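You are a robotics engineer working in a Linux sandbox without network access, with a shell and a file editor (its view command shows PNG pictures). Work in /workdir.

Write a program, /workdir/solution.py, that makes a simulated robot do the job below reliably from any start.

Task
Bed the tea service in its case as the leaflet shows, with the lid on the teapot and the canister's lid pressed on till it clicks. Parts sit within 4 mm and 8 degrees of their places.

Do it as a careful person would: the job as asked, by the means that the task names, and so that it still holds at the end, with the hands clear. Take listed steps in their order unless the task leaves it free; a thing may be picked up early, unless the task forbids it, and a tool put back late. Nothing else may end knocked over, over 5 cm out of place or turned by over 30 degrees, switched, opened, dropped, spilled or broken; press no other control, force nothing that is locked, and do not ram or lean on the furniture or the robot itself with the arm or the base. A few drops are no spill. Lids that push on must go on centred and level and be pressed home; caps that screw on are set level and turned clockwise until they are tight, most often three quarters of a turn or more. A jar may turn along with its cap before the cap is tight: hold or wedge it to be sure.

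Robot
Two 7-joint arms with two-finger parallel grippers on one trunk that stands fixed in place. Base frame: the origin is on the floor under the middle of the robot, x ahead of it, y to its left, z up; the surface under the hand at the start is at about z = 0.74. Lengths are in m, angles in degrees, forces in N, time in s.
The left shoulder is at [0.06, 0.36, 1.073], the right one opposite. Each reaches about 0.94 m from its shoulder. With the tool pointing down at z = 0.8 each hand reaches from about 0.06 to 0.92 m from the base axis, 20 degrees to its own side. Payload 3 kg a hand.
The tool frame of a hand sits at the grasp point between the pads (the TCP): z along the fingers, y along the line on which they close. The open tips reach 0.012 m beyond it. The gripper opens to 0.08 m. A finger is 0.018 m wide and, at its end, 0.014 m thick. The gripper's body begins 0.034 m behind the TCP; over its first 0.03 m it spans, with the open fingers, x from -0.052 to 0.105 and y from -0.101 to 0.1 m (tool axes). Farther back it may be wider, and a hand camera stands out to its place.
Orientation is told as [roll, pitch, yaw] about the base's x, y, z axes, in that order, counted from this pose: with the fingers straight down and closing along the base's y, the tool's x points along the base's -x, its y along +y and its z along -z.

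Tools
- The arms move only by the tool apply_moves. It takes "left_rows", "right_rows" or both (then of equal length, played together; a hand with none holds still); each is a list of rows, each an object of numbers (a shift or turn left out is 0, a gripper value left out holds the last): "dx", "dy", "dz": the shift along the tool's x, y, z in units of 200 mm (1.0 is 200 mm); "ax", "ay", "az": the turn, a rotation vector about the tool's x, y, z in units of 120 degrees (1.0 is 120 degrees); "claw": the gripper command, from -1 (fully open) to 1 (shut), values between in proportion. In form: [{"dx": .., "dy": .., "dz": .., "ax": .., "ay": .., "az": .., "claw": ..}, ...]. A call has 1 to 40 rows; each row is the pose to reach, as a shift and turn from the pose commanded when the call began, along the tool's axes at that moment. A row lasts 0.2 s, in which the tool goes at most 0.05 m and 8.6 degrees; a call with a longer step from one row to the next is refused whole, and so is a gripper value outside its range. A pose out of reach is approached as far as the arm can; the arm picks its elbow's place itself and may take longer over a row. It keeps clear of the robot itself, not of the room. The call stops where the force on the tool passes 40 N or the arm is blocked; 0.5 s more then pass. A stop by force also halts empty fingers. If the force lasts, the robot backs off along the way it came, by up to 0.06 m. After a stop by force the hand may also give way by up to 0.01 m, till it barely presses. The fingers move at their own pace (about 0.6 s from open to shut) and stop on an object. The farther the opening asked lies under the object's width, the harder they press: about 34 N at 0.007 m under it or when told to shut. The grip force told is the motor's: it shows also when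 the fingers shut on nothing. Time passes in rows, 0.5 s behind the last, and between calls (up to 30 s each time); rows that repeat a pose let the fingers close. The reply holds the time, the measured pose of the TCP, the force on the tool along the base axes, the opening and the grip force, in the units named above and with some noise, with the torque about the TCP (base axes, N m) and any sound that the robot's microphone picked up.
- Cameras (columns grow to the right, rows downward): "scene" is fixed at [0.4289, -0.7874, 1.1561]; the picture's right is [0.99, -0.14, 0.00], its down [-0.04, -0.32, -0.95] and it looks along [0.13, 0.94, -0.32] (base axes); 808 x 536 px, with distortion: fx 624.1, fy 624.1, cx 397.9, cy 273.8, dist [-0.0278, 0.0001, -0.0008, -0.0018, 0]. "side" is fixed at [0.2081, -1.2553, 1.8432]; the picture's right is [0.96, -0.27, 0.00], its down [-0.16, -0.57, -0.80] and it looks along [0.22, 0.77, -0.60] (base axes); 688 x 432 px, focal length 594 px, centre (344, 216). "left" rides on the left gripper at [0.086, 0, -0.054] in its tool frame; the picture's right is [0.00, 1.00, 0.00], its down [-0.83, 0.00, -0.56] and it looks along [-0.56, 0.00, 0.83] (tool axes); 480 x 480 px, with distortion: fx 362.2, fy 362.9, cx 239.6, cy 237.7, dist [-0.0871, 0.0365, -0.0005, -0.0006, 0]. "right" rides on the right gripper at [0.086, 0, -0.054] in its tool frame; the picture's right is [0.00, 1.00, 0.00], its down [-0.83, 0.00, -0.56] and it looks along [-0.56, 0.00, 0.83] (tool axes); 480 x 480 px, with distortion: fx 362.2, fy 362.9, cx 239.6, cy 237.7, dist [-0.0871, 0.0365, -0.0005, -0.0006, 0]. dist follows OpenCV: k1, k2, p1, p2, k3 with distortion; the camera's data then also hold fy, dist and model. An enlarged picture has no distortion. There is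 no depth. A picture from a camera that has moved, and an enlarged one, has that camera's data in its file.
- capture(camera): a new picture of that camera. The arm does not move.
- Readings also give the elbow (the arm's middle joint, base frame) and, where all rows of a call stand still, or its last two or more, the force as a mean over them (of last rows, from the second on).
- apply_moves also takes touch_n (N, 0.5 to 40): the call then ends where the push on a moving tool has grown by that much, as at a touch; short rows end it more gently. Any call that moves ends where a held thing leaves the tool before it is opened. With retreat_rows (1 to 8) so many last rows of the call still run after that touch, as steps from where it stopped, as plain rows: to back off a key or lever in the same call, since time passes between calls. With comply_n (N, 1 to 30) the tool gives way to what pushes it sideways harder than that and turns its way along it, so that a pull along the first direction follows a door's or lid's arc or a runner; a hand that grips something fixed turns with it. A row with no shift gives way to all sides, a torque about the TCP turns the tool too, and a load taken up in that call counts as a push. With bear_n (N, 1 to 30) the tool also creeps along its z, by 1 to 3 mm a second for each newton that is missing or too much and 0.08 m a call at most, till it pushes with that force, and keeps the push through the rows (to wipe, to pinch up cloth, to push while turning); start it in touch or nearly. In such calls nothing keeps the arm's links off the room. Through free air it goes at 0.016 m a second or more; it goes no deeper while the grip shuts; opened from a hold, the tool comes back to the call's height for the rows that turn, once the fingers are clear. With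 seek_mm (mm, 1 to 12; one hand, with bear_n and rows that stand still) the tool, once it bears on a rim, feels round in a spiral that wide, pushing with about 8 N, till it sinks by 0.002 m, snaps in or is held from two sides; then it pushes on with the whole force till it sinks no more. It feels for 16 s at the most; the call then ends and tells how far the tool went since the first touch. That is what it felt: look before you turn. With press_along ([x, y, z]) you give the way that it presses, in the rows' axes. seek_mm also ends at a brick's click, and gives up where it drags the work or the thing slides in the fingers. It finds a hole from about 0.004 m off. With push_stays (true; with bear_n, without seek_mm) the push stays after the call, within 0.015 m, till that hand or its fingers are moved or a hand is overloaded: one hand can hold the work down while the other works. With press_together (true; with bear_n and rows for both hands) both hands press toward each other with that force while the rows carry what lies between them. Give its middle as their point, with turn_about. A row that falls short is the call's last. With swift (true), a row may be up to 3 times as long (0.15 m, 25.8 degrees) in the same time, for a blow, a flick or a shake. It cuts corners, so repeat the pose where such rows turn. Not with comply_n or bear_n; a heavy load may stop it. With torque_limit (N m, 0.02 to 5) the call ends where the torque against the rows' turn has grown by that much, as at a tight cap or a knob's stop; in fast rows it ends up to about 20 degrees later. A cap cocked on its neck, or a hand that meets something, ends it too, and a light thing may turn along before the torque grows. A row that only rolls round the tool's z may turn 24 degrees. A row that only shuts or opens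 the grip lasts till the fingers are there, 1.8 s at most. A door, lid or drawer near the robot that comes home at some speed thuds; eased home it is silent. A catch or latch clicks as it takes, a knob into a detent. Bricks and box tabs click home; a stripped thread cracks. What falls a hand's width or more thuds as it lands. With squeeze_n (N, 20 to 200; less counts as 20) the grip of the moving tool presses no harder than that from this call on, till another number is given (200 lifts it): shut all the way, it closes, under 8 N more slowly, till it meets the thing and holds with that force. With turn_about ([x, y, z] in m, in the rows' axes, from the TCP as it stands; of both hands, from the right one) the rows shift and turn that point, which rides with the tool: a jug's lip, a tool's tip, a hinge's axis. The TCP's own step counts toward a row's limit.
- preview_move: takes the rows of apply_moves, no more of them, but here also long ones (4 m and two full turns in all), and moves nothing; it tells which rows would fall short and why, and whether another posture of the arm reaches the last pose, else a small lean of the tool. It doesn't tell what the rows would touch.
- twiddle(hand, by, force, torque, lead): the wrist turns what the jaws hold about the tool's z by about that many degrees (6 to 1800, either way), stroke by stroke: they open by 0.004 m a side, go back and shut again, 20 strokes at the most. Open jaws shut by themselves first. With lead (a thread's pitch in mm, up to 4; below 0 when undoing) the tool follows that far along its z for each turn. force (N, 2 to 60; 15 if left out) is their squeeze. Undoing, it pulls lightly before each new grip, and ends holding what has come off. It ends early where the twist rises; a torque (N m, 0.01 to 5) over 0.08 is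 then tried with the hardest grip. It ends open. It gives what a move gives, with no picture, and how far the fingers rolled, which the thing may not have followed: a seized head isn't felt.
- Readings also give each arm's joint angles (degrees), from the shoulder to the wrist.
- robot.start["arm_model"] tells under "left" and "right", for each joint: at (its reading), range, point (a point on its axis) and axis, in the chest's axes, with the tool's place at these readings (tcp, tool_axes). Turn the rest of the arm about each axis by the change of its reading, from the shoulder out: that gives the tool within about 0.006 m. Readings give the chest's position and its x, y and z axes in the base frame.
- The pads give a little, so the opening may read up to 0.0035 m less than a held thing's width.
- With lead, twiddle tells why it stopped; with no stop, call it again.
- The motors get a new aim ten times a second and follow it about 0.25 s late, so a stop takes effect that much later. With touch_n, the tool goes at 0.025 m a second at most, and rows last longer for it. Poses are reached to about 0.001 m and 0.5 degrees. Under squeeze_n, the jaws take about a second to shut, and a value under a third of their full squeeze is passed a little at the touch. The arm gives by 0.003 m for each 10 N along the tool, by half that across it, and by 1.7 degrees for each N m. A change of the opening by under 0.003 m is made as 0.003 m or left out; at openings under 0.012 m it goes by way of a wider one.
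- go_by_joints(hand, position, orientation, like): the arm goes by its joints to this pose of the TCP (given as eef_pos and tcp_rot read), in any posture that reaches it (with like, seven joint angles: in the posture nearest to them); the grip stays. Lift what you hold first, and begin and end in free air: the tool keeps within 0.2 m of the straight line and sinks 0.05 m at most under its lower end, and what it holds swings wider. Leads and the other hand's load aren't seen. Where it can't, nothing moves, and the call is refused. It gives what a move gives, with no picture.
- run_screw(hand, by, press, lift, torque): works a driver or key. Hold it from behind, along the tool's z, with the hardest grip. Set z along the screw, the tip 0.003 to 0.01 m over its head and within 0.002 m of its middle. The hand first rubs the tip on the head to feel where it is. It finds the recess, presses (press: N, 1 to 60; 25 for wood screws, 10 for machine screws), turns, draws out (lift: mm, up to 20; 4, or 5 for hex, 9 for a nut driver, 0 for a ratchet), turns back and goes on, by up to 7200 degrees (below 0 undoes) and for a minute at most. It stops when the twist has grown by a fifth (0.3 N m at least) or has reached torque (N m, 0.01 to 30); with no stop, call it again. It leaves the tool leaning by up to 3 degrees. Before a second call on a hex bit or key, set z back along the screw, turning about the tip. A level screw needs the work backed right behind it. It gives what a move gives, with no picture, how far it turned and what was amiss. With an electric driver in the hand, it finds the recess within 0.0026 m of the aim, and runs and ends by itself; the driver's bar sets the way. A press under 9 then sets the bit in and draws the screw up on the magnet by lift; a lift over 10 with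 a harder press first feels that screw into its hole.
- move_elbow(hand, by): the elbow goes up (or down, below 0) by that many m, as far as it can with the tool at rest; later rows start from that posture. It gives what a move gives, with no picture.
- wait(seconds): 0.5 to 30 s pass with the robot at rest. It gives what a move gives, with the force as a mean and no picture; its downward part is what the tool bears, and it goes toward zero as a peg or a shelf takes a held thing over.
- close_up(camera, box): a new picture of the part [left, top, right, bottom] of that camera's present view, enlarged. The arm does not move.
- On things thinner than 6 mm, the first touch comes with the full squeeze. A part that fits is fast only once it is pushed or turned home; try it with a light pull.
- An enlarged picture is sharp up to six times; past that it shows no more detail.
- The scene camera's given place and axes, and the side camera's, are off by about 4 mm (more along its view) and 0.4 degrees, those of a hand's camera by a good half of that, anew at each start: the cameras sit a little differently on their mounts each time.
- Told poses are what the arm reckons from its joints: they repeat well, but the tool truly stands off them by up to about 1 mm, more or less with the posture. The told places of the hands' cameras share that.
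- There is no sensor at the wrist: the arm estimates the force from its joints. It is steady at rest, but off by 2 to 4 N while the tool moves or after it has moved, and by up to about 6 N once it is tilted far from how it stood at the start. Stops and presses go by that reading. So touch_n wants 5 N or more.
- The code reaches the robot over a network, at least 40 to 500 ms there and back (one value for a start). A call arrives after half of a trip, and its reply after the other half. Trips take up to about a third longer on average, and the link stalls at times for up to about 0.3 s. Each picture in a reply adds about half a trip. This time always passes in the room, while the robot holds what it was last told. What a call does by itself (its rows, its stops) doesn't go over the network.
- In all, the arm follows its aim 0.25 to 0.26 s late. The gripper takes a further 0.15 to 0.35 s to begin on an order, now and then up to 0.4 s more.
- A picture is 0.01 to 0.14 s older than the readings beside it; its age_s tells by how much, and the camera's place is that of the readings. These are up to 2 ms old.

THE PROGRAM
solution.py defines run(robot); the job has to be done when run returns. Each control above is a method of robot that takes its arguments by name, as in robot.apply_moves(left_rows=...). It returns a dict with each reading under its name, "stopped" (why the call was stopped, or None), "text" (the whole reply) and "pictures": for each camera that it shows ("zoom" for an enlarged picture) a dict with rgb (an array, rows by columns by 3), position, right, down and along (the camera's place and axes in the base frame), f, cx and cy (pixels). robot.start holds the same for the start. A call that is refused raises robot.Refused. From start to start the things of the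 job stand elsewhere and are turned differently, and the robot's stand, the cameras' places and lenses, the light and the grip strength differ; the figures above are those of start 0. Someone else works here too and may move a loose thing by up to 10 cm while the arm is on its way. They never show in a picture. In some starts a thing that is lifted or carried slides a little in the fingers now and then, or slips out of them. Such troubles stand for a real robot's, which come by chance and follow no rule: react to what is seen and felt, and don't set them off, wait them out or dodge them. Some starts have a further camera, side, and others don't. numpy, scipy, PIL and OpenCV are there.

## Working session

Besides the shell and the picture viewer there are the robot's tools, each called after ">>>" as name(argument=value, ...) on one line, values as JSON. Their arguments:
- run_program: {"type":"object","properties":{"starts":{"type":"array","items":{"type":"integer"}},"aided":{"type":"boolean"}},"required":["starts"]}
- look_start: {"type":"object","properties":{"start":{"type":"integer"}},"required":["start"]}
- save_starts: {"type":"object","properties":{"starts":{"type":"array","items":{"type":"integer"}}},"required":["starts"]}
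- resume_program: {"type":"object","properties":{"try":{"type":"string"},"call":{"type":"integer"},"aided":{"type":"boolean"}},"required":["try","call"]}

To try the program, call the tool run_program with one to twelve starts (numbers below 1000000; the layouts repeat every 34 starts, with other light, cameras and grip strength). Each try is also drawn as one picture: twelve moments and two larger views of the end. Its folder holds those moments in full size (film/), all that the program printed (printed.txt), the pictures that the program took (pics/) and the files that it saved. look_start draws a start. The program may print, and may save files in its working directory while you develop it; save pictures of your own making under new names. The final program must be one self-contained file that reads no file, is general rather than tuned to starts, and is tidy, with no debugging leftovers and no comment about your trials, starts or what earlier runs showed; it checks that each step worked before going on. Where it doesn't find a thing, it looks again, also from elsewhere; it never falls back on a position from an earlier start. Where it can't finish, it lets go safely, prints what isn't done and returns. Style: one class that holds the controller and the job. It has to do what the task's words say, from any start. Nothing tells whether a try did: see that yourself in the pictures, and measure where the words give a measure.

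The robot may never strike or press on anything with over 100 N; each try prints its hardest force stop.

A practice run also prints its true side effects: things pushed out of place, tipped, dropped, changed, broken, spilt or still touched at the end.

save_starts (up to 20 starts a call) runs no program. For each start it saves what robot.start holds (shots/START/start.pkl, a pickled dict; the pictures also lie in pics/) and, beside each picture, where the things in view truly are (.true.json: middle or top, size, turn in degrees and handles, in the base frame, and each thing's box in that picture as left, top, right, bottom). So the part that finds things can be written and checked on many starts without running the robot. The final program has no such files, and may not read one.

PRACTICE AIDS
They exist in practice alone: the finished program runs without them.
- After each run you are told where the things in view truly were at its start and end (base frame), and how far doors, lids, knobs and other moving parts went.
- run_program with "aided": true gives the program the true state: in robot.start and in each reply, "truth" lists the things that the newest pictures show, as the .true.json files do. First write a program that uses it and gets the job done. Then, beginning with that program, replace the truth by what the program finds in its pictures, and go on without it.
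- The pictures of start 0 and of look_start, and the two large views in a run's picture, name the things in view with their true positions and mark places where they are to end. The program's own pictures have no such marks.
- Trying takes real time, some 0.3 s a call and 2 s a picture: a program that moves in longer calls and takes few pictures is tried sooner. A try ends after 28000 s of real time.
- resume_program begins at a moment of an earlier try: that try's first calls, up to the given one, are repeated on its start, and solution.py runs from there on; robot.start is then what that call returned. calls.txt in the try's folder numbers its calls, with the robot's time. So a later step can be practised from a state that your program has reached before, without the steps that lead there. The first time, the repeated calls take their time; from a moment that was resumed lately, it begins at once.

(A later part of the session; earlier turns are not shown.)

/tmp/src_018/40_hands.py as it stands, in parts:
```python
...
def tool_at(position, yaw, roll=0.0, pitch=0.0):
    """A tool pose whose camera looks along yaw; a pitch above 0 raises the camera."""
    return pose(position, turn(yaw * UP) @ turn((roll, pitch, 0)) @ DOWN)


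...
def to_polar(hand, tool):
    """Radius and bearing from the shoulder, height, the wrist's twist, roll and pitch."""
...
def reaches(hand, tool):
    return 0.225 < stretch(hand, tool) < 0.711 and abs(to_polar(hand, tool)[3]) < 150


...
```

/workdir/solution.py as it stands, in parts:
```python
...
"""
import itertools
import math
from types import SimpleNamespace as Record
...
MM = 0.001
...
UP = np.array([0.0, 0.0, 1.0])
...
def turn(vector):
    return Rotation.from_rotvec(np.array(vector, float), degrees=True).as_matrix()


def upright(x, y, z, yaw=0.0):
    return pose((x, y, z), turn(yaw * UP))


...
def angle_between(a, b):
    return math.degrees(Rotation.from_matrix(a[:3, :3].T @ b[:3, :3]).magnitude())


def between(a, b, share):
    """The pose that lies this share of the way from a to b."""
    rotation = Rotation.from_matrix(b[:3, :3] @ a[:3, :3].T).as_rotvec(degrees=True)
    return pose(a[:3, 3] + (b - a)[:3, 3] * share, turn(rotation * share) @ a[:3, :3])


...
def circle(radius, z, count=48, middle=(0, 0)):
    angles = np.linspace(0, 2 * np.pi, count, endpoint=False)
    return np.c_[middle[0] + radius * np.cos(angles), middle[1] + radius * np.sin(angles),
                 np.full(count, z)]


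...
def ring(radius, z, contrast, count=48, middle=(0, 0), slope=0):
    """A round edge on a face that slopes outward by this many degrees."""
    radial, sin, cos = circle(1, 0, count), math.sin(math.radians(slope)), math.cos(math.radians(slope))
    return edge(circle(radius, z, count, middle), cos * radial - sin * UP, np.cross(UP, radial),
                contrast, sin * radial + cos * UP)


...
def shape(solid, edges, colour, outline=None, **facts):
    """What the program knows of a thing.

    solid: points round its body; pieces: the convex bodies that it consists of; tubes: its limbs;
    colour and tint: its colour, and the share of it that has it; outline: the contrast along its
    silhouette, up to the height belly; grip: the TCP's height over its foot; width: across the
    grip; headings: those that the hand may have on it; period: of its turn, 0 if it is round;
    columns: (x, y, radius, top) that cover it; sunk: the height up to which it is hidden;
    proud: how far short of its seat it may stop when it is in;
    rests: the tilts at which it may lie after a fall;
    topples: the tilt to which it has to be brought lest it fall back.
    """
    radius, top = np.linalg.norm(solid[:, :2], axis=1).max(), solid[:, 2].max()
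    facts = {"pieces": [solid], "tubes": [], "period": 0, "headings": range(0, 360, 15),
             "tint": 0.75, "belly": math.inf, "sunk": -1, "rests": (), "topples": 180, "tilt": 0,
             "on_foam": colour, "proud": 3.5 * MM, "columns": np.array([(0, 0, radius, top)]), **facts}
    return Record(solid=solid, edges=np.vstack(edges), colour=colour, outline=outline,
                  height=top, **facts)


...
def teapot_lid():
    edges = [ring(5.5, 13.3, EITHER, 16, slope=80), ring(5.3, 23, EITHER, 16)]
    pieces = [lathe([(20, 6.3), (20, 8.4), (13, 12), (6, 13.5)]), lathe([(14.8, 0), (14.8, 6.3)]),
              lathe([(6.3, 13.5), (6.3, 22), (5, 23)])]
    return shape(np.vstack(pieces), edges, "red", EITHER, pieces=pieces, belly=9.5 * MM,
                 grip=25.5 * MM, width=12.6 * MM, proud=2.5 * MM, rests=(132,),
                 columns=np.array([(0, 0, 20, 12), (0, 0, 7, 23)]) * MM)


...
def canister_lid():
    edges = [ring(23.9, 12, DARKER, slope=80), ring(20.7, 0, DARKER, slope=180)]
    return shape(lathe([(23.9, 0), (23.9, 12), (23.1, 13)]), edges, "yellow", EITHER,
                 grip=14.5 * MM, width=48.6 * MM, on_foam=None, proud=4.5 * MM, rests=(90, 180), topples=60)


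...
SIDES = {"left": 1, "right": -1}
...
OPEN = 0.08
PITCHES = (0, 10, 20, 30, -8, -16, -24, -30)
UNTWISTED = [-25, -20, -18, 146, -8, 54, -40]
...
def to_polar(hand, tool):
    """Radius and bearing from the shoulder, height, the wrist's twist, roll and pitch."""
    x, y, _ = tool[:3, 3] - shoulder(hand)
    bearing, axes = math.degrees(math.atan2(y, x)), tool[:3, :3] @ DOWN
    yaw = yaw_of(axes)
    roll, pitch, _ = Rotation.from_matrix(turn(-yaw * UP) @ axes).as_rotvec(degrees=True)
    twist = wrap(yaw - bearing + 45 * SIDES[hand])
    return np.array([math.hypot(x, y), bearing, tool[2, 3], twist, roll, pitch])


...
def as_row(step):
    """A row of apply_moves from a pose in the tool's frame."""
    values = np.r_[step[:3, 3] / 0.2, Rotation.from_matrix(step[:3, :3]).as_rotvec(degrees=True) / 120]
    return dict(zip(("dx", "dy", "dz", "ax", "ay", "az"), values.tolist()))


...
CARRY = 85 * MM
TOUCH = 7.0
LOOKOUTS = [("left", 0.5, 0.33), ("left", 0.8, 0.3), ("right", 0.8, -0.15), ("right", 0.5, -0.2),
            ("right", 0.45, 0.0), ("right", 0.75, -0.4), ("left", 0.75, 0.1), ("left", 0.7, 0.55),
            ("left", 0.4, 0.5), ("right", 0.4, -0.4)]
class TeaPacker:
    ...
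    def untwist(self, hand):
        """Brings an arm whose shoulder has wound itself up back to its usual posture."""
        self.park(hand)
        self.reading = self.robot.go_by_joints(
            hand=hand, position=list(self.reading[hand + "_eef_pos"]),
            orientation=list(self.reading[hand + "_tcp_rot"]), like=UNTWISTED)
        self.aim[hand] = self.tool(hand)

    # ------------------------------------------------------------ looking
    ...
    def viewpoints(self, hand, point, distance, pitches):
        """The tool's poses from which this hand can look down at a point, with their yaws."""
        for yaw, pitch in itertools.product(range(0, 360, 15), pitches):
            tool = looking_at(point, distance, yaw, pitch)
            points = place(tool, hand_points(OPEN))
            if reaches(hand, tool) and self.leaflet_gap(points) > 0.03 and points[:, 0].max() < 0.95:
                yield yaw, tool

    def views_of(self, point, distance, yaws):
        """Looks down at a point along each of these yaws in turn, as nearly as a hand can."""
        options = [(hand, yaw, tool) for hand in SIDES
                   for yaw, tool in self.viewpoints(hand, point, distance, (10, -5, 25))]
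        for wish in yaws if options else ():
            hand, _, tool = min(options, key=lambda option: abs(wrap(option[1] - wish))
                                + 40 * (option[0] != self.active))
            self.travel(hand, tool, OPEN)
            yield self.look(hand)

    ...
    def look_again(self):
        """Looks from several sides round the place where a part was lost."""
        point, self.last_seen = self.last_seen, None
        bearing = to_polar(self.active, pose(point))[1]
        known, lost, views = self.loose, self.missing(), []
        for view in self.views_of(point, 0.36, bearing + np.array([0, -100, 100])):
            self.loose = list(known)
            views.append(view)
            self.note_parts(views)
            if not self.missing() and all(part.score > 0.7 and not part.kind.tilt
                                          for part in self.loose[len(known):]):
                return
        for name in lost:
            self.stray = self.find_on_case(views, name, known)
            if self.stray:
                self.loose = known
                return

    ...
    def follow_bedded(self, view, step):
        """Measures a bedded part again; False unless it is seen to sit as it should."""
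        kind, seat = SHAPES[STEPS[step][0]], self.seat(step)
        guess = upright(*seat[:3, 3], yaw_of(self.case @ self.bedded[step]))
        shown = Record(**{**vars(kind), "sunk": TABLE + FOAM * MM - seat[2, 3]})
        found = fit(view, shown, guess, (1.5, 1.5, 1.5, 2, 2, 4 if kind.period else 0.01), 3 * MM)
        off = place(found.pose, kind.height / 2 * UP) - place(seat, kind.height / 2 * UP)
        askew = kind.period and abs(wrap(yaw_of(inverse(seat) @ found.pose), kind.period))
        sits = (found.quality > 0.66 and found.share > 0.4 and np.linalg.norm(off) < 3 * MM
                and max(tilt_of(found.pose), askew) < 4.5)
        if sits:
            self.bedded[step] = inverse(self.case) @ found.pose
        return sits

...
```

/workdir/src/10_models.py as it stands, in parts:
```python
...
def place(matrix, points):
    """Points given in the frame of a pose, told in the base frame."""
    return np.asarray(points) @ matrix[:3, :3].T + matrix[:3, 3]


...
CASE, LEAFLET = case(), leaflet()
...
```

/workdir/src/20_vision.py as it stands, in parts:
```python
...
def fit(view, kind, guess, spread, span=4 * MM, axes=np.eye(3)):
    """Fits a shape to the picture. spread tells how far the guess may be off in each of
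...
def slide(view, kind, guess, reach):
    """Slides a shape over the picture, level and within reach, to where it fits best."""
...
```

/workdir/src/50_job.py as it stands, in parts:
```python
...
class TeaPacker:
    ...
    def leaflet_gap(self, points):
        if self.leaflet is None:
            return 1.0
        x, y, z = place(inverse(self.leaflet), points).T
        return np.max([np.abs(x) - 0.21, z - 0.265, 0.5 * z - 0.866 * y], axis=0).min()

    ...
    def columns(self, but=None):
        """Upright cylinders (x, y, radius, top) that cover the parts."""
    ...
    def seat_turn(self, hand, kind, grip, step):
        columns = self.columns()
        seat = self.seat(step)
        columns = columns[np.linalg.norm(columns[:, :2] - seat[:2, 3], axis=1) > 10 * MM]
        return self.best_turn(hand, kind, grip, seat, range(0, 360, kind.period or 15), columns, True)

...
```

```bash
cd /workdir; cat -n src/50_job.py | sed -n 478,900p; cat tools/build.sh; cat tools/hook.py; cat tools/odd.py
```

```text
   478	    def plan(self, part, step):
   479	        """Which hand takes the part how, and where it is set down first if it has to be."""
   480	        plan = self.direct_plan(part, step)
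   481	        if plan:
   482	            return plan
   483	        for option in self.pick_options(part)[:6]:
   484	            spot = self.stopover(option.hand, part, option.grip, step)
   485	            if spot is not None:
   486	                return Record(hand=option.hand, grip=option.grip, cost=option.cost + 10, spot=spot)
   487	        return None
   488	
   489	    # ------------------------------------------------------------ handling
   490	
   491	    def pick(self, part, hand, grip):
   492	        """Grips a part and lifts it."""
   493	        kind, planned = part.kind, part.pose
   494	        self.travel(hand, shifted(planned @ grip, CARRY * UP), kind.width + 18 * MM)
   495	        self.follow_part(hand, part, 20 * MM)
   496	        if apart(part.pose, planned) > 12 * MM or angle_between(part.pose, planned) > 12:
   497	            raise LookupError(f"the {part.name} has shifted")
   498	        self.move(hand, shifted(part.pose @ grip, (CARRY - 10 * MM) * UP))
   499	        for _ in range(3):
   500	            goal = part.pose @ grip
   501	            if not self.move(hand, goal, 4.5 * MM, touch_n=TOUCH):
   502	                self.lose(part, part.pose, "is in the fingers' way")
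   503	            if place(goal, EYE)[2] > TABLE + kind.height + 20 * MM:
   504	                self.follow_part(hand, part, 5 * MM)
   505	            if apart(part.pose @ grip, goal) < 2 * MM:
   506	                break
   507	        if not self.set_fingers(hand, 0) or abs(self.opening(hand) - kind.width) > 5 * MM:
   508	            self.open_fingers(hand, kind.width + 18 * MM)
   509	            self.lose(part, part.pose, "is not between the fingers")
   510	        self.forget(part)
   511	        inside = inverse(self.tool(hand)) @ part.pose
   512	        off_middle = place(inside, (kind.grip - 7 * MM) * UP)[1]
   513	        self.held = Record(name=part.name, kind=kind, hand=hand, home=part.pose, width=kind.width,
   514	                           pose=shifted(inside, (0, -off_middle, 0)))
   515	        self.lift(hand)
   516	        self.follow_held()
   517	
   518	    def fish_out(self):
   519	        """Takes a part that lies anyhow on the case to the table, to be looked for there."""
   520	        part, self.stray = self.stray, None
   521	        kind, columns, options = part.kind, self.columns(), []
   522	        for hand, heading, room in itertools.product(SIDES, kind.headings, (30, 20, 10)):
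   523	            tool = part.pose @ tool_at((0, 0, 0), heading)
   524	            opening = min(2 * kind.columns[:, 2].max() + room * MM, OPEN)
   525	            cost = self.cost(hand, tool, kind, opening, columns, True)
   526	            options.append((cost - room / 5, hand, tool, opening))
   527	        cost, hand, tool, opening = min(options, key=lambda option: option[0])
   528	        spots = self.free_spots(part, part.pose, pose((0.5, 0.1 * SIDES[hand], 0)))
   529	        if cost == math.inf or not spots:
   530	            raise LookupError(f"the {part.name} can't be taken off the case")
   531	        self.travel(hand, shifted(tool, CARRY * UP), opening)
   532	        if not self.move(hand, tool, 4.5 * MM, touch_n=TOUCH):
   533	            self.move(hand, shifted(self.aim[hand], 3 * MM * UP))
   534	        if not self.set_fingers(hand, 0) or self.opening(hand) < 2 * MM:
   535	            self.open_fingers(hand, opening)
   536	            self.lose(part, part.pose, "is not between the fingers")
   537	        inside = pose((0, 0, TIP + MM), tool_at((0, 0, 0), 0)[:3, :3])
   538	        home = spots[0] @ upright(0, 0, 0, to_polar(hand, spots[0])[1])
   539	        self.held = Record(name=part.name, kind=kind, hand=hand, home=home,
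   540	                           width=self.opening(hand), pose=inside)
   541	        self.lift(hand, 2 * CARRY)
   542	        self.set_down(home)
   543	        self.lose_track(self.loose[-1], home)
   544	
   545	    def tool_for(self, at, height=0.0):
   546	        """The tool's pose that holds the part this high over a pose."""
   547	        return shifted(at, height * UP) @ inverse(self.held.pose)
   548	
   549	    def let_go(self, room):
   550	        """Opens the fingers by so much more than the part's width, and draws them off it."""
   551	        part, self.held = self.held, None
   552	        self.open_fingers(part.hand, part.kind.width + room)
   553	        self.lift(part.hand, CARRY + 10 * MM)
   554	
   555	    def set_down(self, spot):
   556	        """Stands the held part on the table."""
   557	        part, hand = self.held, self.held.hand
   558	        self.travel(hand, self.tool_for(spot, CARRY))
   559	        self.follow_held()
   560	        if self.move(hand, self.tool_for(spot, 35 * MM), 4.5 * MM, touch_n=TOUCH):
   561	            self.move(hand, self.tool_for(spot, -MM), 2 * MM, touch_n=TOUCH)
   562	        self.loose.append(Record(name=part.name, kind=part.kind, pose=spot))
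   563	        self.let_go(18 * MM)
   564	
   565	    def insert(self, step):
   566	        """Lowers the held part into its seat, and lets go once it is all the way down."""
   567	        part, hand, host = self.held, self.held.hand, STEPS[step][2]
   568	        _, yaw = self.seat_turn(hand, part.kind, inverse(part.pose), step)
   569	        floor = self.seat(step)[2, 3]
   570	        mouth = self.seat(step - 1)[2, 3] + SHAPES[host].height if host else TABLE + FOAM * MM
   571	        near = mouth - floor + 8 * MM
   572	
   573	        def above(height, x=0, y=0):
   574	            return self.tool_for(self.seat(step) @ upright(x * MM, y * MM, 0, yaw), height)
   575	
   576	        def measure():
   577	            view = self.follow_held()
   578	            self.follow_case(view)
   579	            if host:
   580	                self.follow_bedded(view, step - 1)
   581	
   582	        self.travel(hand, above(TABLE + CARRY - floor))
   583	        measure()
   584	        for aside in ((0, 0), (0, 0), (0, 0), (1.3, 0), (-1.3, 0), (0, 1.3), (0, -1.3)):
   585	            before = above(near)
   586	            self.move(hand, before, 4.5 * MM, touch_n=TOUCH)
   587	            measure()
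   588	            if np.linalg.norm((above(near) - before)[:3, 3]) > 2 * MM:
   589	                continue
   590	            tips = place(above(0), hand_points(part.kind.width))[:, 2].min()
   591	            lowest = max(-1.5 * MM, TABLE + (FOAM + 1.3) * MM - tips)
   592	            self.move(hand, above(near - 4 * MM, *aside))
   593	            self.move(hand, above(lowest, *aside), 2 * MM, touch_n=TOUCH)
   594	            if self.tool(hand)[2, 3] - above(max(lowest, 0))[2, 3] < part.kind.proud:
   595	                self.bedded[step] = inverse(self.case) @ self.tool(hand) @ part.pose
   596	                self.let_go(7 * MM)
   597	                return
   598	            self.lift(hand, floor + near - TABLE)
   599	        raise LookupError(f"the {part.name} does not go in")
   600	
   601	    def press_lid(self, hand, step):
   602	        """Presses the middle of the canister's lid with the shut fingers till it is home."""
   603	        top = place(self.seat(step), (SHAPES["canister lid"].height + TIP) * UP)
   604	        tool = tool_at(top, yaw_of(self.aim[hand][:3, :3] @ DOWN))
   605	        self.set_fingers(hand, 0)
   606	        for _ in range(2):
   607	            self.move(hand, shifted(tool, 8 * MM * UP), 0.02)
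   608	            self.move(hand, shifted(tool, -2 * MM * UP), 2 * MM, touch_n=TOUCH)
   609	            self.play(hand, [self.aim[hand]] * 12, bear_n=28)
   610	            if not self.clicked:
   611	                self.move(hand, shifted(tool, -25 * MM * UP), 1.2 * MM, touch_n=35)
   612	            self.move(hand, shifted(tool, 8 * MM * UP), 0.02)
   613	            if self.clicked:
   614	                break
   615	        self.lift(hand, CARRY + 10 * MM)
   616	        self.open_fingers(hand, 50 * MM)
   617	
   618	    def confirm(self, step):
   619	        """Checks that a part sits in its seat; if not, it is to be bedded anew, twice at most."""
   620	        name, seat = STEPS[step][0], self.seat(step)
   621	        views = self.views_of(seat[:3, 3], 0.25, (0, -80, 80))
   622	        for view in itertools.chain([self.look(self.active)], views):
   623	            self.follow_case(view)
   624	            if self.follow_bedded(view, step):
   625	                self.checked[step] = True
   626	                return
   627	        if self.doubted.count(step) == 2 or (name == "canister lid" and self.clicked):
   628	            self.checked[step] = False
   629	            return
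   630	        self.doubted.append(step)
   631	        kind, believed = SHAPES[name], self.case @ self.bedded.pop(step)
   632	        part = Record(name=name, kind=kind, pose=believed @ pose(kind.grip * UP))
   633	        self.lose_track(part, seat)
   634	        self.look_again()
   635	        if name in self.missing() and not self.stray:
   636	            self.stray = part
   637	
   638	    # ------------------------------------------------------------ the whole job
   639	
   640	    def advance(self, step):
   641	        """Takes a step's part once: to its seat, or to where a hand can take it there."""
   642	        name = STEPS[step][0]
   643	        parts = [part for part in self.loose if part.name == name]
   644	        if parts[0].kind is SHAPES["teapot"]:
   645	            self.read_heading(parts[0])
   646	        plans = [pair for pair in ((self.plan(part, step), part) for part in parts) if pair[0]]
   647	        if not plans:
   648	            self.lose(parts[0], parts[0].pose, "can't be taken where it was seen")
   649	        plan, part = min(plans, key=lambda pair: pair[0].cost)
   650	        self.pick(part, plan.hand, plan.grip)
   651	        if plan.spot is not None:
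   652	            self.set_down(plan.spot)
   653	        elif part.kind.tilt:
   654	            spot = self.righting_spot()
   655	            self.set_down(spot)
   656	            self.lose_track(self.loose[-1], spot)
   657	        else:
   658	            self.clicked &= name != "canister lid"
   659	            self.insert(step)
   660	            if name == "canister lid":
   661	                self.press_lid(plan.hand, step)
   662	
   663	    def work_on(self, step):
   664	        """Does whatever comes next toward a step, from the state that things are in."""
   665	        if self.held:
   666	            self.set_down(self.held.home)
   667	        elif not self.case_known:
   668	            self.survey()
   669	        elif self.stray:
   670	            self.fish_out()
   671	        elif self.last_seen is not None:
   672	            self.look_again()
   673	        elif step in self.bedded:
   674	            self.confirm(step)
   675	        elif any(part.name == STEPS[step][0] for part in self.loose):
   676	            self.advance(step)
   677	        else:
   678	            self.survey()
   679	
   680	    def complete(self, step):
   681	        """Keeps at a step till it is done; what fails again and again is seen to afresh."""
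   682	        setbacks = self.surveys = 0
   683	        for _ in range(30):
   684	            if step in self.checked or self.surveys > 3:
   685	                return
   686	            try:
   687	                self.work_on(step)
   688	            except LookupError as trouble:
   689	                print("Trying again:", trouble)
   690	                setbacks += 1
   691	                self.case_known &= setbacks % 3 > 0
   692	
   693	    def complete_all(self):
   694	        for step, (_, _, host) in enumerate(STEPS):
   695	            if not host or step - 1 in self.bedded:
   696	                self.complete(step)
   697	
   698	    def finish(self):
   699	        """Sets down what is held, draws the hands back and tells what is not done."""
   700	        try:
   701	            if self.held:
   702	                self.set_down(self.held.home)
   703	            for hand in SIDES:
   704	                self.park(hand)
   705	        except (LookupError, RuntimeError, self.robot.Refused) as trouble:
   706	            print("Stopped:", trouble)
   707	        for step, (name, _, _) in enumerate(STEPS):
   708	            if step not in self.bedded:
   709	                print(f"Not done: the {name} is not in its place.")
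   710	            elif not self.checked.get(step):
   711	                print(f"Not confirmed: the {name} went in but was not seen to sit right.")
   712	            elif name == "canister lid" and not self.clicked:
   713	                print("Not done: the canister's lid did not click.")
   714	
   715	    def run(self):
   716	        """Goes through the steps, and then once more to see that all still sit. A part that has
   717	        its lid on is told by the lid."""
   718	        try:
   719	            self.complete_all()
   720	            self.checked = {step: sits for step, sits in self.checked.items()
   721	                            if step + 1 in self.bedded and STEPS[step + 1][2]}
   722	            self.complete_all()
   723	        except (RuntimeError, self.robot.Refused) as trouble:
   724	            print("Stopped:", trouble)
   725	        self.finish()
   726	
   727	
   728	def run(robot):
   729	    TeaPacker(robot).run()
#!/bin/bash
cd /workdir; cat src/*.py > solution.py
if [ "$1" = dev ]; then cat tools/hook.py >> solution.py; fi
if [ -n "$2" ]; then cat tools/tip.py >> solution.py; echo "TIPS = $2" >> solution.py; fi
python -c "import solution" && wc -l solution.py


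# ======== development hook
import pickle, time, traceback
LOG = []
_view_no = [0]
def _fmt(m): return f"{np.round(m[:3,3]*1000,1).tolist()} y{yaw_of(m):.1f} t{tilt_of(m):.1f}"
def _kname(kind):
    return next((n for n, k in SHAPES.items() if k.edges is kind.edges or any(f is kind for f in FALLEN[n])), 'case')
def _tag(kind): return _kname(kind) + (f'@{kind.tilt}' if kind.tilt else '')
def _wrap(name, show):
    old = getattr(TeaPacker, name)
    def new(self, *a, **k):
        LOG.append(('enter', name, [x for x in a if isinstance(x, (str, int, float))]))
        r = old(self, *a, **k)
        try: t = show(self, r, *a, **k)
        except Exception as e: t = 'LOGERR ' + repr(e)
        if t is not None: print(f"{self.reading['t']:.0f} {name}: {t}")
        return r
    setattr(TeaPacker, name, new)
_TN = {'teapot': 'clay teapot', 'teapot lid': 'clay teapot lid', 'pitcher': 'celadon pitcher', 'canister': 'sealed tea canister', 'canister lid': 'tea canister lid', 'scoop': 'bamboo scoop', 'white cup': 'tasting cup', 'green cup': 'tasting cup', 'case': 'tea service case'}
_truth = [[]]
def _err(kind, at):
    T = [t for t in _truth[0] if t['name'] == _TN[_kname(kind)]]
    if not T: return ''
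    c = place(at, [0, 0, T[0]['size'][2] / 2] if not kind.tilt else (kind.solid.min(0) + kind.solid.max(0)) / 2); t = min(T, key=lambda t: np.linalg.norm(c - t['centre']))
    return f" ERR{np.round((c - t['centre'])*1000,1).tolist()} tt{t['tilt']}" + (f" dy{wrap(yaw_of(at)-t['yaw']):.0f}" if kind.period else '')
_fit = fit
_fits = []
def fit(view, kind, guess, spread, *a, **k):
    r = _fit(view, kind, guess, spread, *a, **k)
    _fits.append((kind, r, guess))
    LOG.append(('fit', getattr(view, 'no', -1), _tag(kind), guess, r.pose, r.quality, tuple(spread)))
    return r
def _last(n=1):
    k, r, g = max(_fits[-n:], key=lambda f: f[1].quality)
    return f"{_tag(k)} q{r.quality:.2f} sh{r.share:.2f} d{np.round((r.pose-g)[:3,3]*1000,1).tolist()} t{tilt_of(r.pose):.1f}" + _err(k, r.pose)
def _look(self, hand, wide=False, _old=TeaPacker.look):
    cap = self.robot.capture
    class Tap:
        def __getattr__(s, n): return getattr(rob, n)
        def capture(s, **k):
            r = cap(**k); box.append(r); return r
    rob, box = self.robot, []
    self.robot = Tap()
    try: v = _old(self, hand, wide)
    finally: self.robot = rob
    _truth[0] = box[0].get('truth', [])
    v.no = _view_no[0]; _view_no[0] += 1
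    p = dict(box[0]['pictures'][hand]); p['rgb'] = cv2.imencode('.png', p['rgb'])[1]
    LOG.append(('look', v.no, hand, p, self.white[hand], self.mount[hand], self.tool(hand), self.opening(hand), _truth[0], self.reading['t']))
    return v
TeaPacker.look = _look
def _play(self, r, hand, path, opening=None, **k):
    R = self.reading
    extra = [l for l in R['text'].split('\n') if l and not l.startswith(('left_', 'right_', 'chest', 't:', 'left joints', 'right joints', 'stopped: None'))]
    LOG.append(('play', hand, path[-1] if path else None, self.tool(hand), k, {x: y for x, y in R.items() if x not in ('pictures', 'arm_model')}))
    if not r or 'bear_n' in k or any('heard' in l for l in extra):
        return f"{hand} ok={r} miss{np.round((self.tool(hand)-path[-1])[:3,3]*1000,1).tolist()} F{R[hand+'_wrist_force']} w{self.opening(hand)} {k} {' '.join(extra)[:260]}"
_wrap('play', _play)
_wrap('take_stock', lambda s, r, v: f"{r} views{len(v)} case {s.case is not None and _fmt(s.case)} leaflet {s.leaflet is not None and _fmt(s.leaflet)} " + ' '.join(f"{_tag(p.kind)}:{p.score:.2f}" for p in s.loose) + f" missing {s.missing()}")
_wrap('calibrate', lambda s, r, h: f"{h} {np.round(s.mount[h][:3,3]*1000,1).tolist()} {np.round(Rotation.from_matrix(s.mount[h][:3,:3]).as_rotvec(degrees=True),2).tolist()} case {_fmt(s.case)} q{[round(f[1].quality,2) for f in _fits[-3:]]}")
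_wrap('follow_part', lambda s, r, h, p, *a: f"#{_view_no[0]-1} True " + _last(1))
_wrap('read_heading', lambda s, r, p: f"#{_view_no[0]-1} lead {_fits[-1][1].lead:.2f}" + _err(p.kind, p.pose))
_fit_held = fit_held
_held = [None]
def fit_held(view, kind, tool, inside):
    n = len(LOG); r = _fit_held(view, kind, tool, inside); del LOG[n:]
    LOG.append(('fit', getattr(view, 'no', -1), _tag(kind), tool @ inside, r.pose, r.quality, 'held'))
    _held[0] = (r, tool, inside); return r
def _true_in(kind, tool):
    T = [t for t in _truth[0] if t['name'] == _TN[_kname(kind)]]
    if not T: return ''
    t = min(T, key=lambda t: np.linalg.norm(tool[:3, 3] - t['centre']))
    return f" TRUEIN{np.round(place(inverse(tool), t['centre'])*1000).tolist()}"
_wrap('follow_held', lambda s, r: f"#{_view_no[0]-1} {_held[0][0].quality > .5} {s.held.name} q{_held[0][0].quality:.2f} t{tilt_of(_held[0][0].pose):.1f} chg{np.round((inverse(_held[0][1]) @ _held[0][0].pose - _held[0][2])[:3,3]*1000,1).tolist()}{_err(s.held.kind, s.tool(s.held.hand) @ s.held.pose)}{_true_in(s.held.kind, s.tool(s.held.hand))} w{s.opening(s.held.hand)}")
_wrap('follow_case', lambda s, r, *a: f"#{_view_no[0]-1} {_fits[-1][1].quality > .6} " + _last())
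_wrap('follow_bedded', lambda s, r, v, step: f"#{_view_no[0]-1} {r} " + _last())
_wrap('plan', lambda s, r, p, step: f"== step {step} {_tag(p.kind)} at {_fmt(p.pose)} -> " + (f"{r.hand} cost {r.cost:.1f} polar {np.round(to_polar(r.hand, p.pose @ r.grip),2).tolist()} spot {r.spot is not None and _fmt(r.spot)}" if r else 'None'))
_wrap('look_again', lambda s, r: f"#{_view_no[0]-1} missing {s.missing()} last {s.loose and hasattr(s.loose[-1], 'score') and (_tag(s.loose[-1].kind), round(float(s.loose[-1].score), 2), _fmt(s.loose[-1].pose), _err(s.loose[-1].kind, s.loose[-1].pose))}")
_wrap('righting_spot', lambda s, r: f"{_fmt(r)} tool {np.round(to_polar(s.held.hand, s.tool_for(r)), 3).tolist()} want {righting_pitch(s.held.kind, s.held.pose):.0f}")
_wrap('untwist', lambda s, r, h: f"{h} {s.reading[h + '_joint angles']} {s.reading['stopped']}")
_work = TeaPacker.work_on
def _work_on(self, step):
    try: return _work(self, step)
    except (KeyError, IndexError): traceback.print_exc(file=__import__('sys').stdout); raise
    except LookupError: print(f"{self.reading['t']:.0f} #{_view_no[0]-1} SETBACK {_fits and _last()} | {self.reading['stopped']}"); raise
TeaPacker.work_on = _work_on
def run(robot):
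    job = TeaPacker(robot)
    import io, contextlib
    out = io.StringIO()
    try:
        with contextlib.redirect_stdout(out):
            try: job.run()
            except Exception: traceback.print_exc(file=out)
    finally:
        open('log.txt', 'w').write(out.getvalue())
        pickle.dump(LOG, open('log.pkl', 'wb'))
        print('\n'.join(l[:200] for l in out.getvalue().split('\n') if any(k in l for k in ('Stopped', 'Error', 'Trying', 'Not '))))
_fish = TeaPacker.fish_out
def _fish_out(self):
    s = self.stray; T = [t for t in _truth[0] if t['name'] == _TN[s.name]]
    t = min(T, key=lambda t: np.linalg.norm(s.pose[:3, 3] - t['centre'])) if T else None
    print(f"{self.reading['t']:.0f} Trying fish_out {s.name} #{_view_no[0]-1} {_fmt(s.pose)} off {t and (np.round((s.pose[:3,3]-t['centre'])*1000).tolist(), t['tilt'], t['yaw'])}")
    _fish(self)
TeaPacker.fish_out = _fish_out
_la = TeaPacker.look_again
def _look_again(self):
    LOG.append(('state', _view_no[0], self.case, self.missing(), dict(self.bedded), [(_tag(p.kind), p.pose) for p in self.loose], self.leaflet)); _la(self)
TeaPacker.look_again = _look_again
import re,sys,glob
for d in sorted(glob.glob(f'/workdir/runs/{int(sys.argv[1]):03d}_*')):
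    if len(sys.argv)>2 and d.split('start')[1] not in sys.argv[2:]: continue
    out=[]; step=''; snap=False; views=None
    for l in open(d+'/log.txt'):
        l=re.sub(r'; the commanded pose.*|: the force on the tool changed by as much as was asked| \(\w+ hand\)','',l.rstrip())
        snap|='snap' in l
        if ' plan:' in l: step=re.search(r'step \d',l).group(0)
        odd=any(k in l for k in('SETBACK','Error','Stopped','Trace','thud','-> None','Trying','Not ','look_again','take_stock: False')) or re.search(r'#\d+ False',l)
        m=re.findall(r'ERR(\[.*?\])',l)
        if m:
            e=eval(m[-1]); odd=odd or max(map(abs,e[:2]))>2.9 or abs(e[2])>2.4
        m=re.search(r'miss(\[.*?\])',l)
        if m and 'bear_n' not in l and 'snap' not in l: odd=odd or abs(eval(m.group(1))[2])>4.2 or 'touch_n' not in l or 'left the' in l
        if odd: out.append(step[5:]+'|'+l[:190])
    if not snap: out.append('NO SNAP')
    if out: print('##',d.split('/')[-1]); print('\n'.join(out[:14]))
```

View /workdir/start0/pics/000_scene.png

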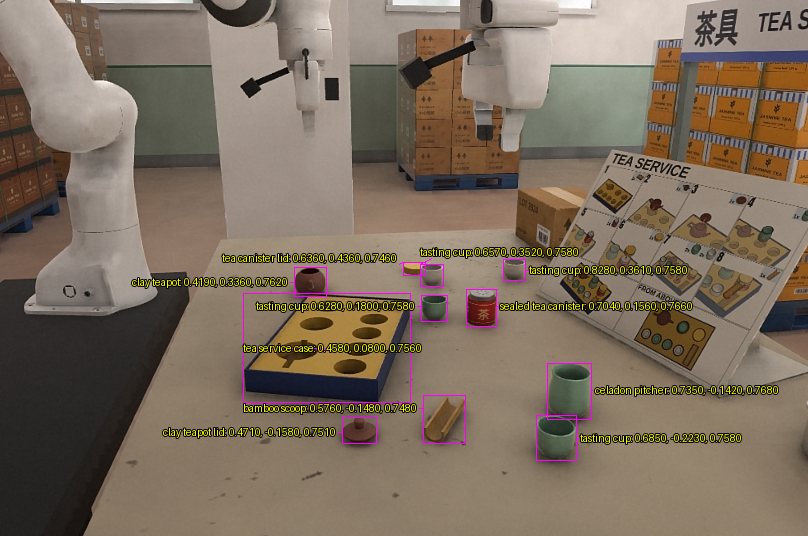

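```bash
cd /workdir; cp -r src /tmp/src_021; python - <<'EOF'
import re
def sub(path, old, new):
    s = open(path).read()
    assert s.count(old) == 1, (path, old, s.count(old))
    open(path, 'w').write(s.replace(old, new))

M, V, F, H, J = ['src/%s.py' % n for n in ('10_models', '20_vision', '30_finding', '40_hands', '50_job')]

sub(M, '''    solid: points round its body; pieces: the convex bodies that it consists of; tubes: its limbs;
    colour and tint: its colour, and the share of it that has it; outline: the contrast along its
    silhouette, up to the height belly; grip: the TCP's height over its foot; width: across the
    grip; headings: those that the hand may have on it; period: of its turn, 0 if it is round;
    columns: (x, y, radius, top) that cover it; sunk: the height up to which it is hidden;
    proud: how far short of its seat it may stop when it is in;
    rests: the tilts at which it may lie after a fall;
    topples: the tilt to which it has to be brought lest it fall back.
    """
    radius, top = np.linalg.norm(solid[:, :2], axis=1).max(), solid[:, 2].max()
    facts = {"pieces": [solid], "tubes": [], "period": 0, "headings": range(0, 360, 15),
             "tint": 0.75, "belly": math.inf, "sunk": -1, "rests": (), "topples": 180, "tilt": 0,
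             "on_foam": colour, "proud": 3.5 * MM, "columns": np.array([(0, 0, radius, top)]), **facts}
''', '''    solid      points round its body
    pieces     the convex bodies that it consists of
    tubes      its limbs
    columns    upright cylinders (x, y, radius, top) that cover it
    period     of its turn, 0 if it is round
    colour     its colour; tint is the share of it that has it
    on_foam    the colour that tells it from the foam, None if only its edges do
    outline    the contrast along its silhouette, up to the height belly
    sunk       the height up to which it is hidden
    plain      the share of its edges that has to show when it sits in its seat
    grip       the TCP's height over its foot; width is taken across the grip
    headings   those that the hand may have on it
    proud      how far short of its seat it may stop when it is in
    rests      the tilts at which it may lie after a fall; tilt is the one that it has
    topples    the tilt to which it has to be brought lest it fall back
    """
    radius, top = np.linalg.norm(solid[:, :2], axis=1).max(), solid[:, 2].max()
    facts = {"pieces": [solid], "tubes": [], "columns": np.array([(0, 0, radius, top)]),
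             "period": 0, "tint": 0.75, "on_foam": colour, "belly": math.inf, "sunk": -1,
             "plain": 0.66, "headings": range(0, 360, 15), "proud": 3.5 * MM, "rests": (),
             "tilt": 0, "topples": 180, **facts}
''')
sub(M, '''grip=25.5 * MM, width=12.6 * MM, proud=2.5 * MM, rests=(132,),''',
       '''grip=25.5 * MM, width=12.6 * MM, plain=0.5, proud=2.5 * MM, rests=(132,),''')
sub(M, '''    radial, sin, cos = circle(1, 0, count), math.sin(math.radians(slope)), math.cos(math.radians(slope))
''', '''    radial = circle(1, 0, count)
    sin, cos = math.sin(math.radians(slope)), math.cos(math.radians(slope))
''')
sub(M, '''                 grip=14.5 * MM, width=48.6 * MM, on_foam=None, proud=4.5 * MM, rests=(90, 180), topples=60)''',
'''                 grip=14.5 * MM, width=48.6 * MM, on_foam=None, proud=4.5 * MM,
                 rests=(90, 180), topples=60)''')
sub(H, 'PITCHES = (0, 10, 20, 30, -8', 'PITCHES = (0, 10, 20, 30, 40, -8')
sub(H, '''    values = np.r_[step[:3, 3] / 0.2, Rotation.from_matrix(step[:3, :3]).as_rotvec(degrees=True) / 120]
''', '''    values = np.r_[step[:3, 3] / 0.2, turn_of(step[:3, :3]) / 120]
''')
sub(H, '''Rotation.from_matrix(turn(-yaw * UP) @ axes).as_rotvec(degrees=True)''', 'turn_of(turn(-yaw * UP) @ axes)')
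sub(M, '''def upright(x''', '''def turn_of(axes):
    return Rotation.from_matrix(axes).as_rotvec(degrees=True)


def upright(x''')
sub(M, '''Rotation.from_matrix(b[:3, :3] @ a[:3, :3].T).as_rotvec(degrees=True)''', 'turn_of(b[:3, :3] @ a[:3, :3].T)')
sub(M, '''math.degrees(Rotation.from_matrix(a[:3, :3].T @ b[:3, :3]).magnitude())''', 'float(np.linalg.norm(turn_of(a[:3, :3].T @ b[:3, :3])))')
sub(J, 'found.quality > 0.66 and found.share > 0.4 and np.linalg.norm(off) < 3 * MM\n                and max(', 'found.quality > kind.plain and found.share > 0.4\n                and np.linalg.norm(off) < 3 * MM and max(')
sub(J, '''        options = [(hand, yaw, tool) for hand in SIDES
                   for yaw, tool in self.viewpoints(hand, point, distance, (10, -5, 25))]
        for wish in yaws if options else ():''', '''        for share in (0, 0.15, 0.3, 1):
            nearer = point + share * np.r_[np.array(WORKPLACE) - point[:2], 0]
            options = [(hand, yaw, tool) for hand in SIDES
                       for yaw, tool in self.viewpoints(hand, nearer, distance, (10, -5, 25))]
            if options:
                break
        for wish in yaws if options else ():''')
sub(J, 'TOUCH = 7.0\n', 'TOUCH = 7.0\nWORKPLACE = (0.5, 0.0)\n')
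sub(J, '''        for name in lost:
            self.stray''', '''        for name in lost if views else ():
            self.stray''')
sub(J, '''        self.reading = self.robot.go_by_joints(
            hand=hand, position=list(self.reading[hand + "_eef_pos"]),
            orientation=list(self.reading[hand + "_tcp_rot"]), like=UNTWISTED)
        self.aim[hand] = self.tool(hand)
''', '''        with contextlib.suppress(self.robot.Refused):
            self.reading = self.robot.go_by_joints(
                hand=hand, position=list(self.reading[hand + "_eef_pos"]),
                orientation=list(self.reading[hand + "_tcp_rot"]), like=UNTWISTED)
            self.aim[hand] = self.tool(hand)
''')
sub(M, 'import itertools\n', 'import contextlib\nimport itertools\n')
EOF
tools/build.sh; awk 'length > 100 {print FILENAME": "FNR": "length}' src/*.py; python -m pyflakes solution.py 2>&1 | head; python - <<'EOF'
import ast,re
s=open('/workdir/solution.py').read()
t=ast.parse(s)
names=[n.name for n in ast.walk(t) if isinstance(n,ast.FunctionDef)]+[x.id for n in t.body if isinstance(n,ast.Assign) for tg in n.targets for x in ast.walk(tg) if isinstance(x,ast.Name)]
for n in names:
    if len(re.findall(r'\b'+n+r'\b',s))<2: print('unused',n)
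EOF
ls runs | grep 021; tail -30 runs/021_start15/log.txt | cut -c1-220
```

```text
1588 solution.py
src/50_job.py: 155: 101
src/50_job.py: 288: 101
src/50_job.py: 415: 102
src/50_job.py: 479: 104
python3.13: No module named pyflakes
unused __init__
021_start15
021_start16
021_start17
021_start18
021_start19
021_start20
021_start21
021_start22
021_start26
021_start27
021_start28
021_start29
  File "solution.py", line 1557, in run
    self.complete_all()
    ~~~~~~~~~~~~~~~~~^^
  File "solution.py", line 1534, in complete_all
    self.complete(step)
    ~~~~~~~~~~~~~^^^^^^
  File "solution.py", line 1525, in complete
    self.work_on(step)
    ~~~~~~~~~~~~^^^^^^
  File "solution.py", line 1652, in _work_on
    try: return _work(self, step)
                ~~~~~^^^^^^^^^^^^
  File "solution.py", line 1510, in work_on
    self.look_again()
    ~~~~~~~~~~~~~~~^^
  File "solution.py", line 1677, in _look_again
    LOG.append(('state', _view_no[0], self.case, self.missing(), dict(self.bedded), [(_tag(p.kind), p.pose) for p in self.loose], self.leaflet)); _la(self)
                                                                                                                                                  ~~~^^^^^^
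  File "solution.py", line 1582, in new
    r = old(self, *a, **k)
  File "solution.py", line 1074, in look_again
    self.stray = self.find_on_case(views, name, known)
                 ~~~~~~~~~~~~~~~~~^^^^^^^^^^^^^^^^^^^^
  File "solution.py", line 1085, in find_on_case
    at = (find_lump(views, kind, self.case) if kind.on_foam
          ~~~~~~~~~^^^^^^^^^^^^^^^^^^^^^^^^
  File "solution.py", line 659, in find_lump
    lumps, count = ndimage.label((votes > 1.5) & (np.abs(x) < 0.175) & (np.abs(y) < 0.12))
                                 ~~~~~~~~~~~~~~^~~~~~~~~~~~~~~~~~~~~
ValueError: operands could not be broadcast together with shapes (15,) (275,350) 
```

```bash
cd /workdir; grep -n -E "plan:|SETBACK|Trying|look_again" runs/021_start15/log.txt | tail -12 | cut -c1-250; cat tools/reach2.py | head -30; ls runs/021_start15; sed -n '155p;288p;415p;479p' src/50_job.py
```

```text
73:227 plan: == step 6 green cup at [775.9, -397.4, 740.0] y0.0 t0.0 -> right cost 0.9 polar [0.72, -2.99, 0.77, 2.99, 0.0, 0.0] spot False
83:260 plan: == step 7 green cup at [683.3, -316.0, 740.0] y-0.0 t0.0 -> right cost 0.8 polar [0.62, 4.04, 0.77, -4.04, 0.0, 0.0] spot False
93:284 plan: == step 8 white cup at [904.2, 237.9, 740.0] y-0.0 t0.0 -> left cost 15.4 polar [0.85, -8.23, 0.78, -141.77, 0.0, 30.0] spot [600.0, 270.0, 740.0] y120.0 t0.0
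95:302 #60 SETBACK white cup q0.05 sh0.99 d[-0.4, -0.0, 0.0] t0.0 ERR[-93.5, 6.2, -0.5] tt0 | None
96:Trying again: the white cup is not where it was
97:324 look_again: #63 missing [] last ('white cup', 0.47, '[1003.6, 235.7, 740.0] y0.0 t0.0', ' ERR[-0.4, -0.3, -0.5] tt0')
98:324 plan: == step 8 white cup at [1003.6, 235.7, 740.0] y0.0 t0.0 -> None
99:324 #63 SETBACK white cup q0.56 sh0.95 d[-0.6, -1.3, 0.0] t0.0 ERR[0.2, -0.6, -0.5] tt0 | None
100:Trying again: the white cup can't be taken where it was seen
118:    self.look_again()
120:  File "solution.py", line 1677, in _look_again
125:  File "solution.py", line 1074, in look_again
import sys; sys.path.insert(0,'tools')
from truth import *
SH=np.array([[.06,.36],[.06,-.36]])
mx=[]
for s in range(34):
    T=things(s); c=[t for t in T if t['name']=='tea service case'][0]; a=np.radians(c['yaw']); R=np.array([[np.cos(a),-np.sin(a)],[np.sin(a),np.cos(a)]])
    mx.append(max(np.linalg.norm(SH-(c['centre'][:2]+R@k/1e3),axis=1).min() for k in np.array([(-73,40),(99,40),(111,-40),(-109,-45)])))
    for t in T:
        if t['name'] in('leaflet','tea service case'): continue
        p=np.array(t['centre'][:2]); dp=np.linalg.norm(SH-p,axis=1); h=dp.argmin(); az=np.degrees(np.arctan2(*(p-SH[h])[::-1]))
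        if dp.min()>.78: print(s,t['name'],p,'LR'[h],round(dp.min(),3), round((t['yaw']+(90 if 'scoop' in t['name'] else 0)-az+90)%180-90) if t['name'] in('bamboo scoop','clay teapot') else '')
print(np.round(mx,2))
calls.txt
film
film.png
log.pkl
log.txt
pics
printed.txt
solution.py
            if reaches(hand, tool) and self.leaflet_gap(points) > 0.03 and points[:, 0].max() < 0.95:
            found = fit(view, CASE, slide(view, CASE, self.case, 10 * MM)[1], (6, 6, 4, 0.5, 0.5, 3))
        return self.best_turn(hand, kind, grip, seat, range(0, 360, kind.period or 15), columns, True)
                tool = tool_at(place(spot, height * UP), to_polar(part.hand, spot)[1] + aside, 0, pitch)
```

```bash
cd /workdir; python - <<'EOF'
def sub(path, old, new):
    s = open(path).read()
    assert s.count(old) == 1, (path, old, s.count(old))
    open(path, 'w').write(s.replace(old, new))
J='src/50_job.py'
sub(J, '''            if reaches(hand, tool) and self.leaflet_gap(points) > 0.03 and points[:, 0].max() < 0.95:
''', '''            clear = self.leaflet_gap(points) > 0.03 and points[:, 0].max() < 0.95
            if clear and reaches(hand, tool):
''')
sub(J, '''            found = fit(view, CASE, slide(view, CASE, self.case, 10 * MM)[1], (6, 6, 4, 0.5, 0.5, 3))
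''', '''            guess = slide(view, CASE, self.case, 10 * MM)[1]
            found = fit(view, CASE, guess, (6, 6, 4, 0.5, 0.5, 3))
''')
sub(J, '''        columns = self.columns()
        seat = self.seat(step)
''', '''        columns, seat, yaws = self.columns(), self.seat(step), range(0, 360, kind.period or 15)
''')
sub(J, '''seat, range(0, 360, kind.period or 15), columns, True)''', '''seat, yaws, columns, True)''')
sub(J, '''                tool = tool_at(place(spot, height * UP), to_polar(part.hand, spot)[1] + aside, 0, pitch)
''', '''                yaw = to_polar(part.hand, spot)[1] + aside
                tool = tool_at(place(spot, height * UP), yaw, 0, pitch)
''')
EOF
tools/build.sh dev; awk 'length > 100 {print FILENAME": "FNR": "length}' src/*.py
```

```text
1701 solution.py
```

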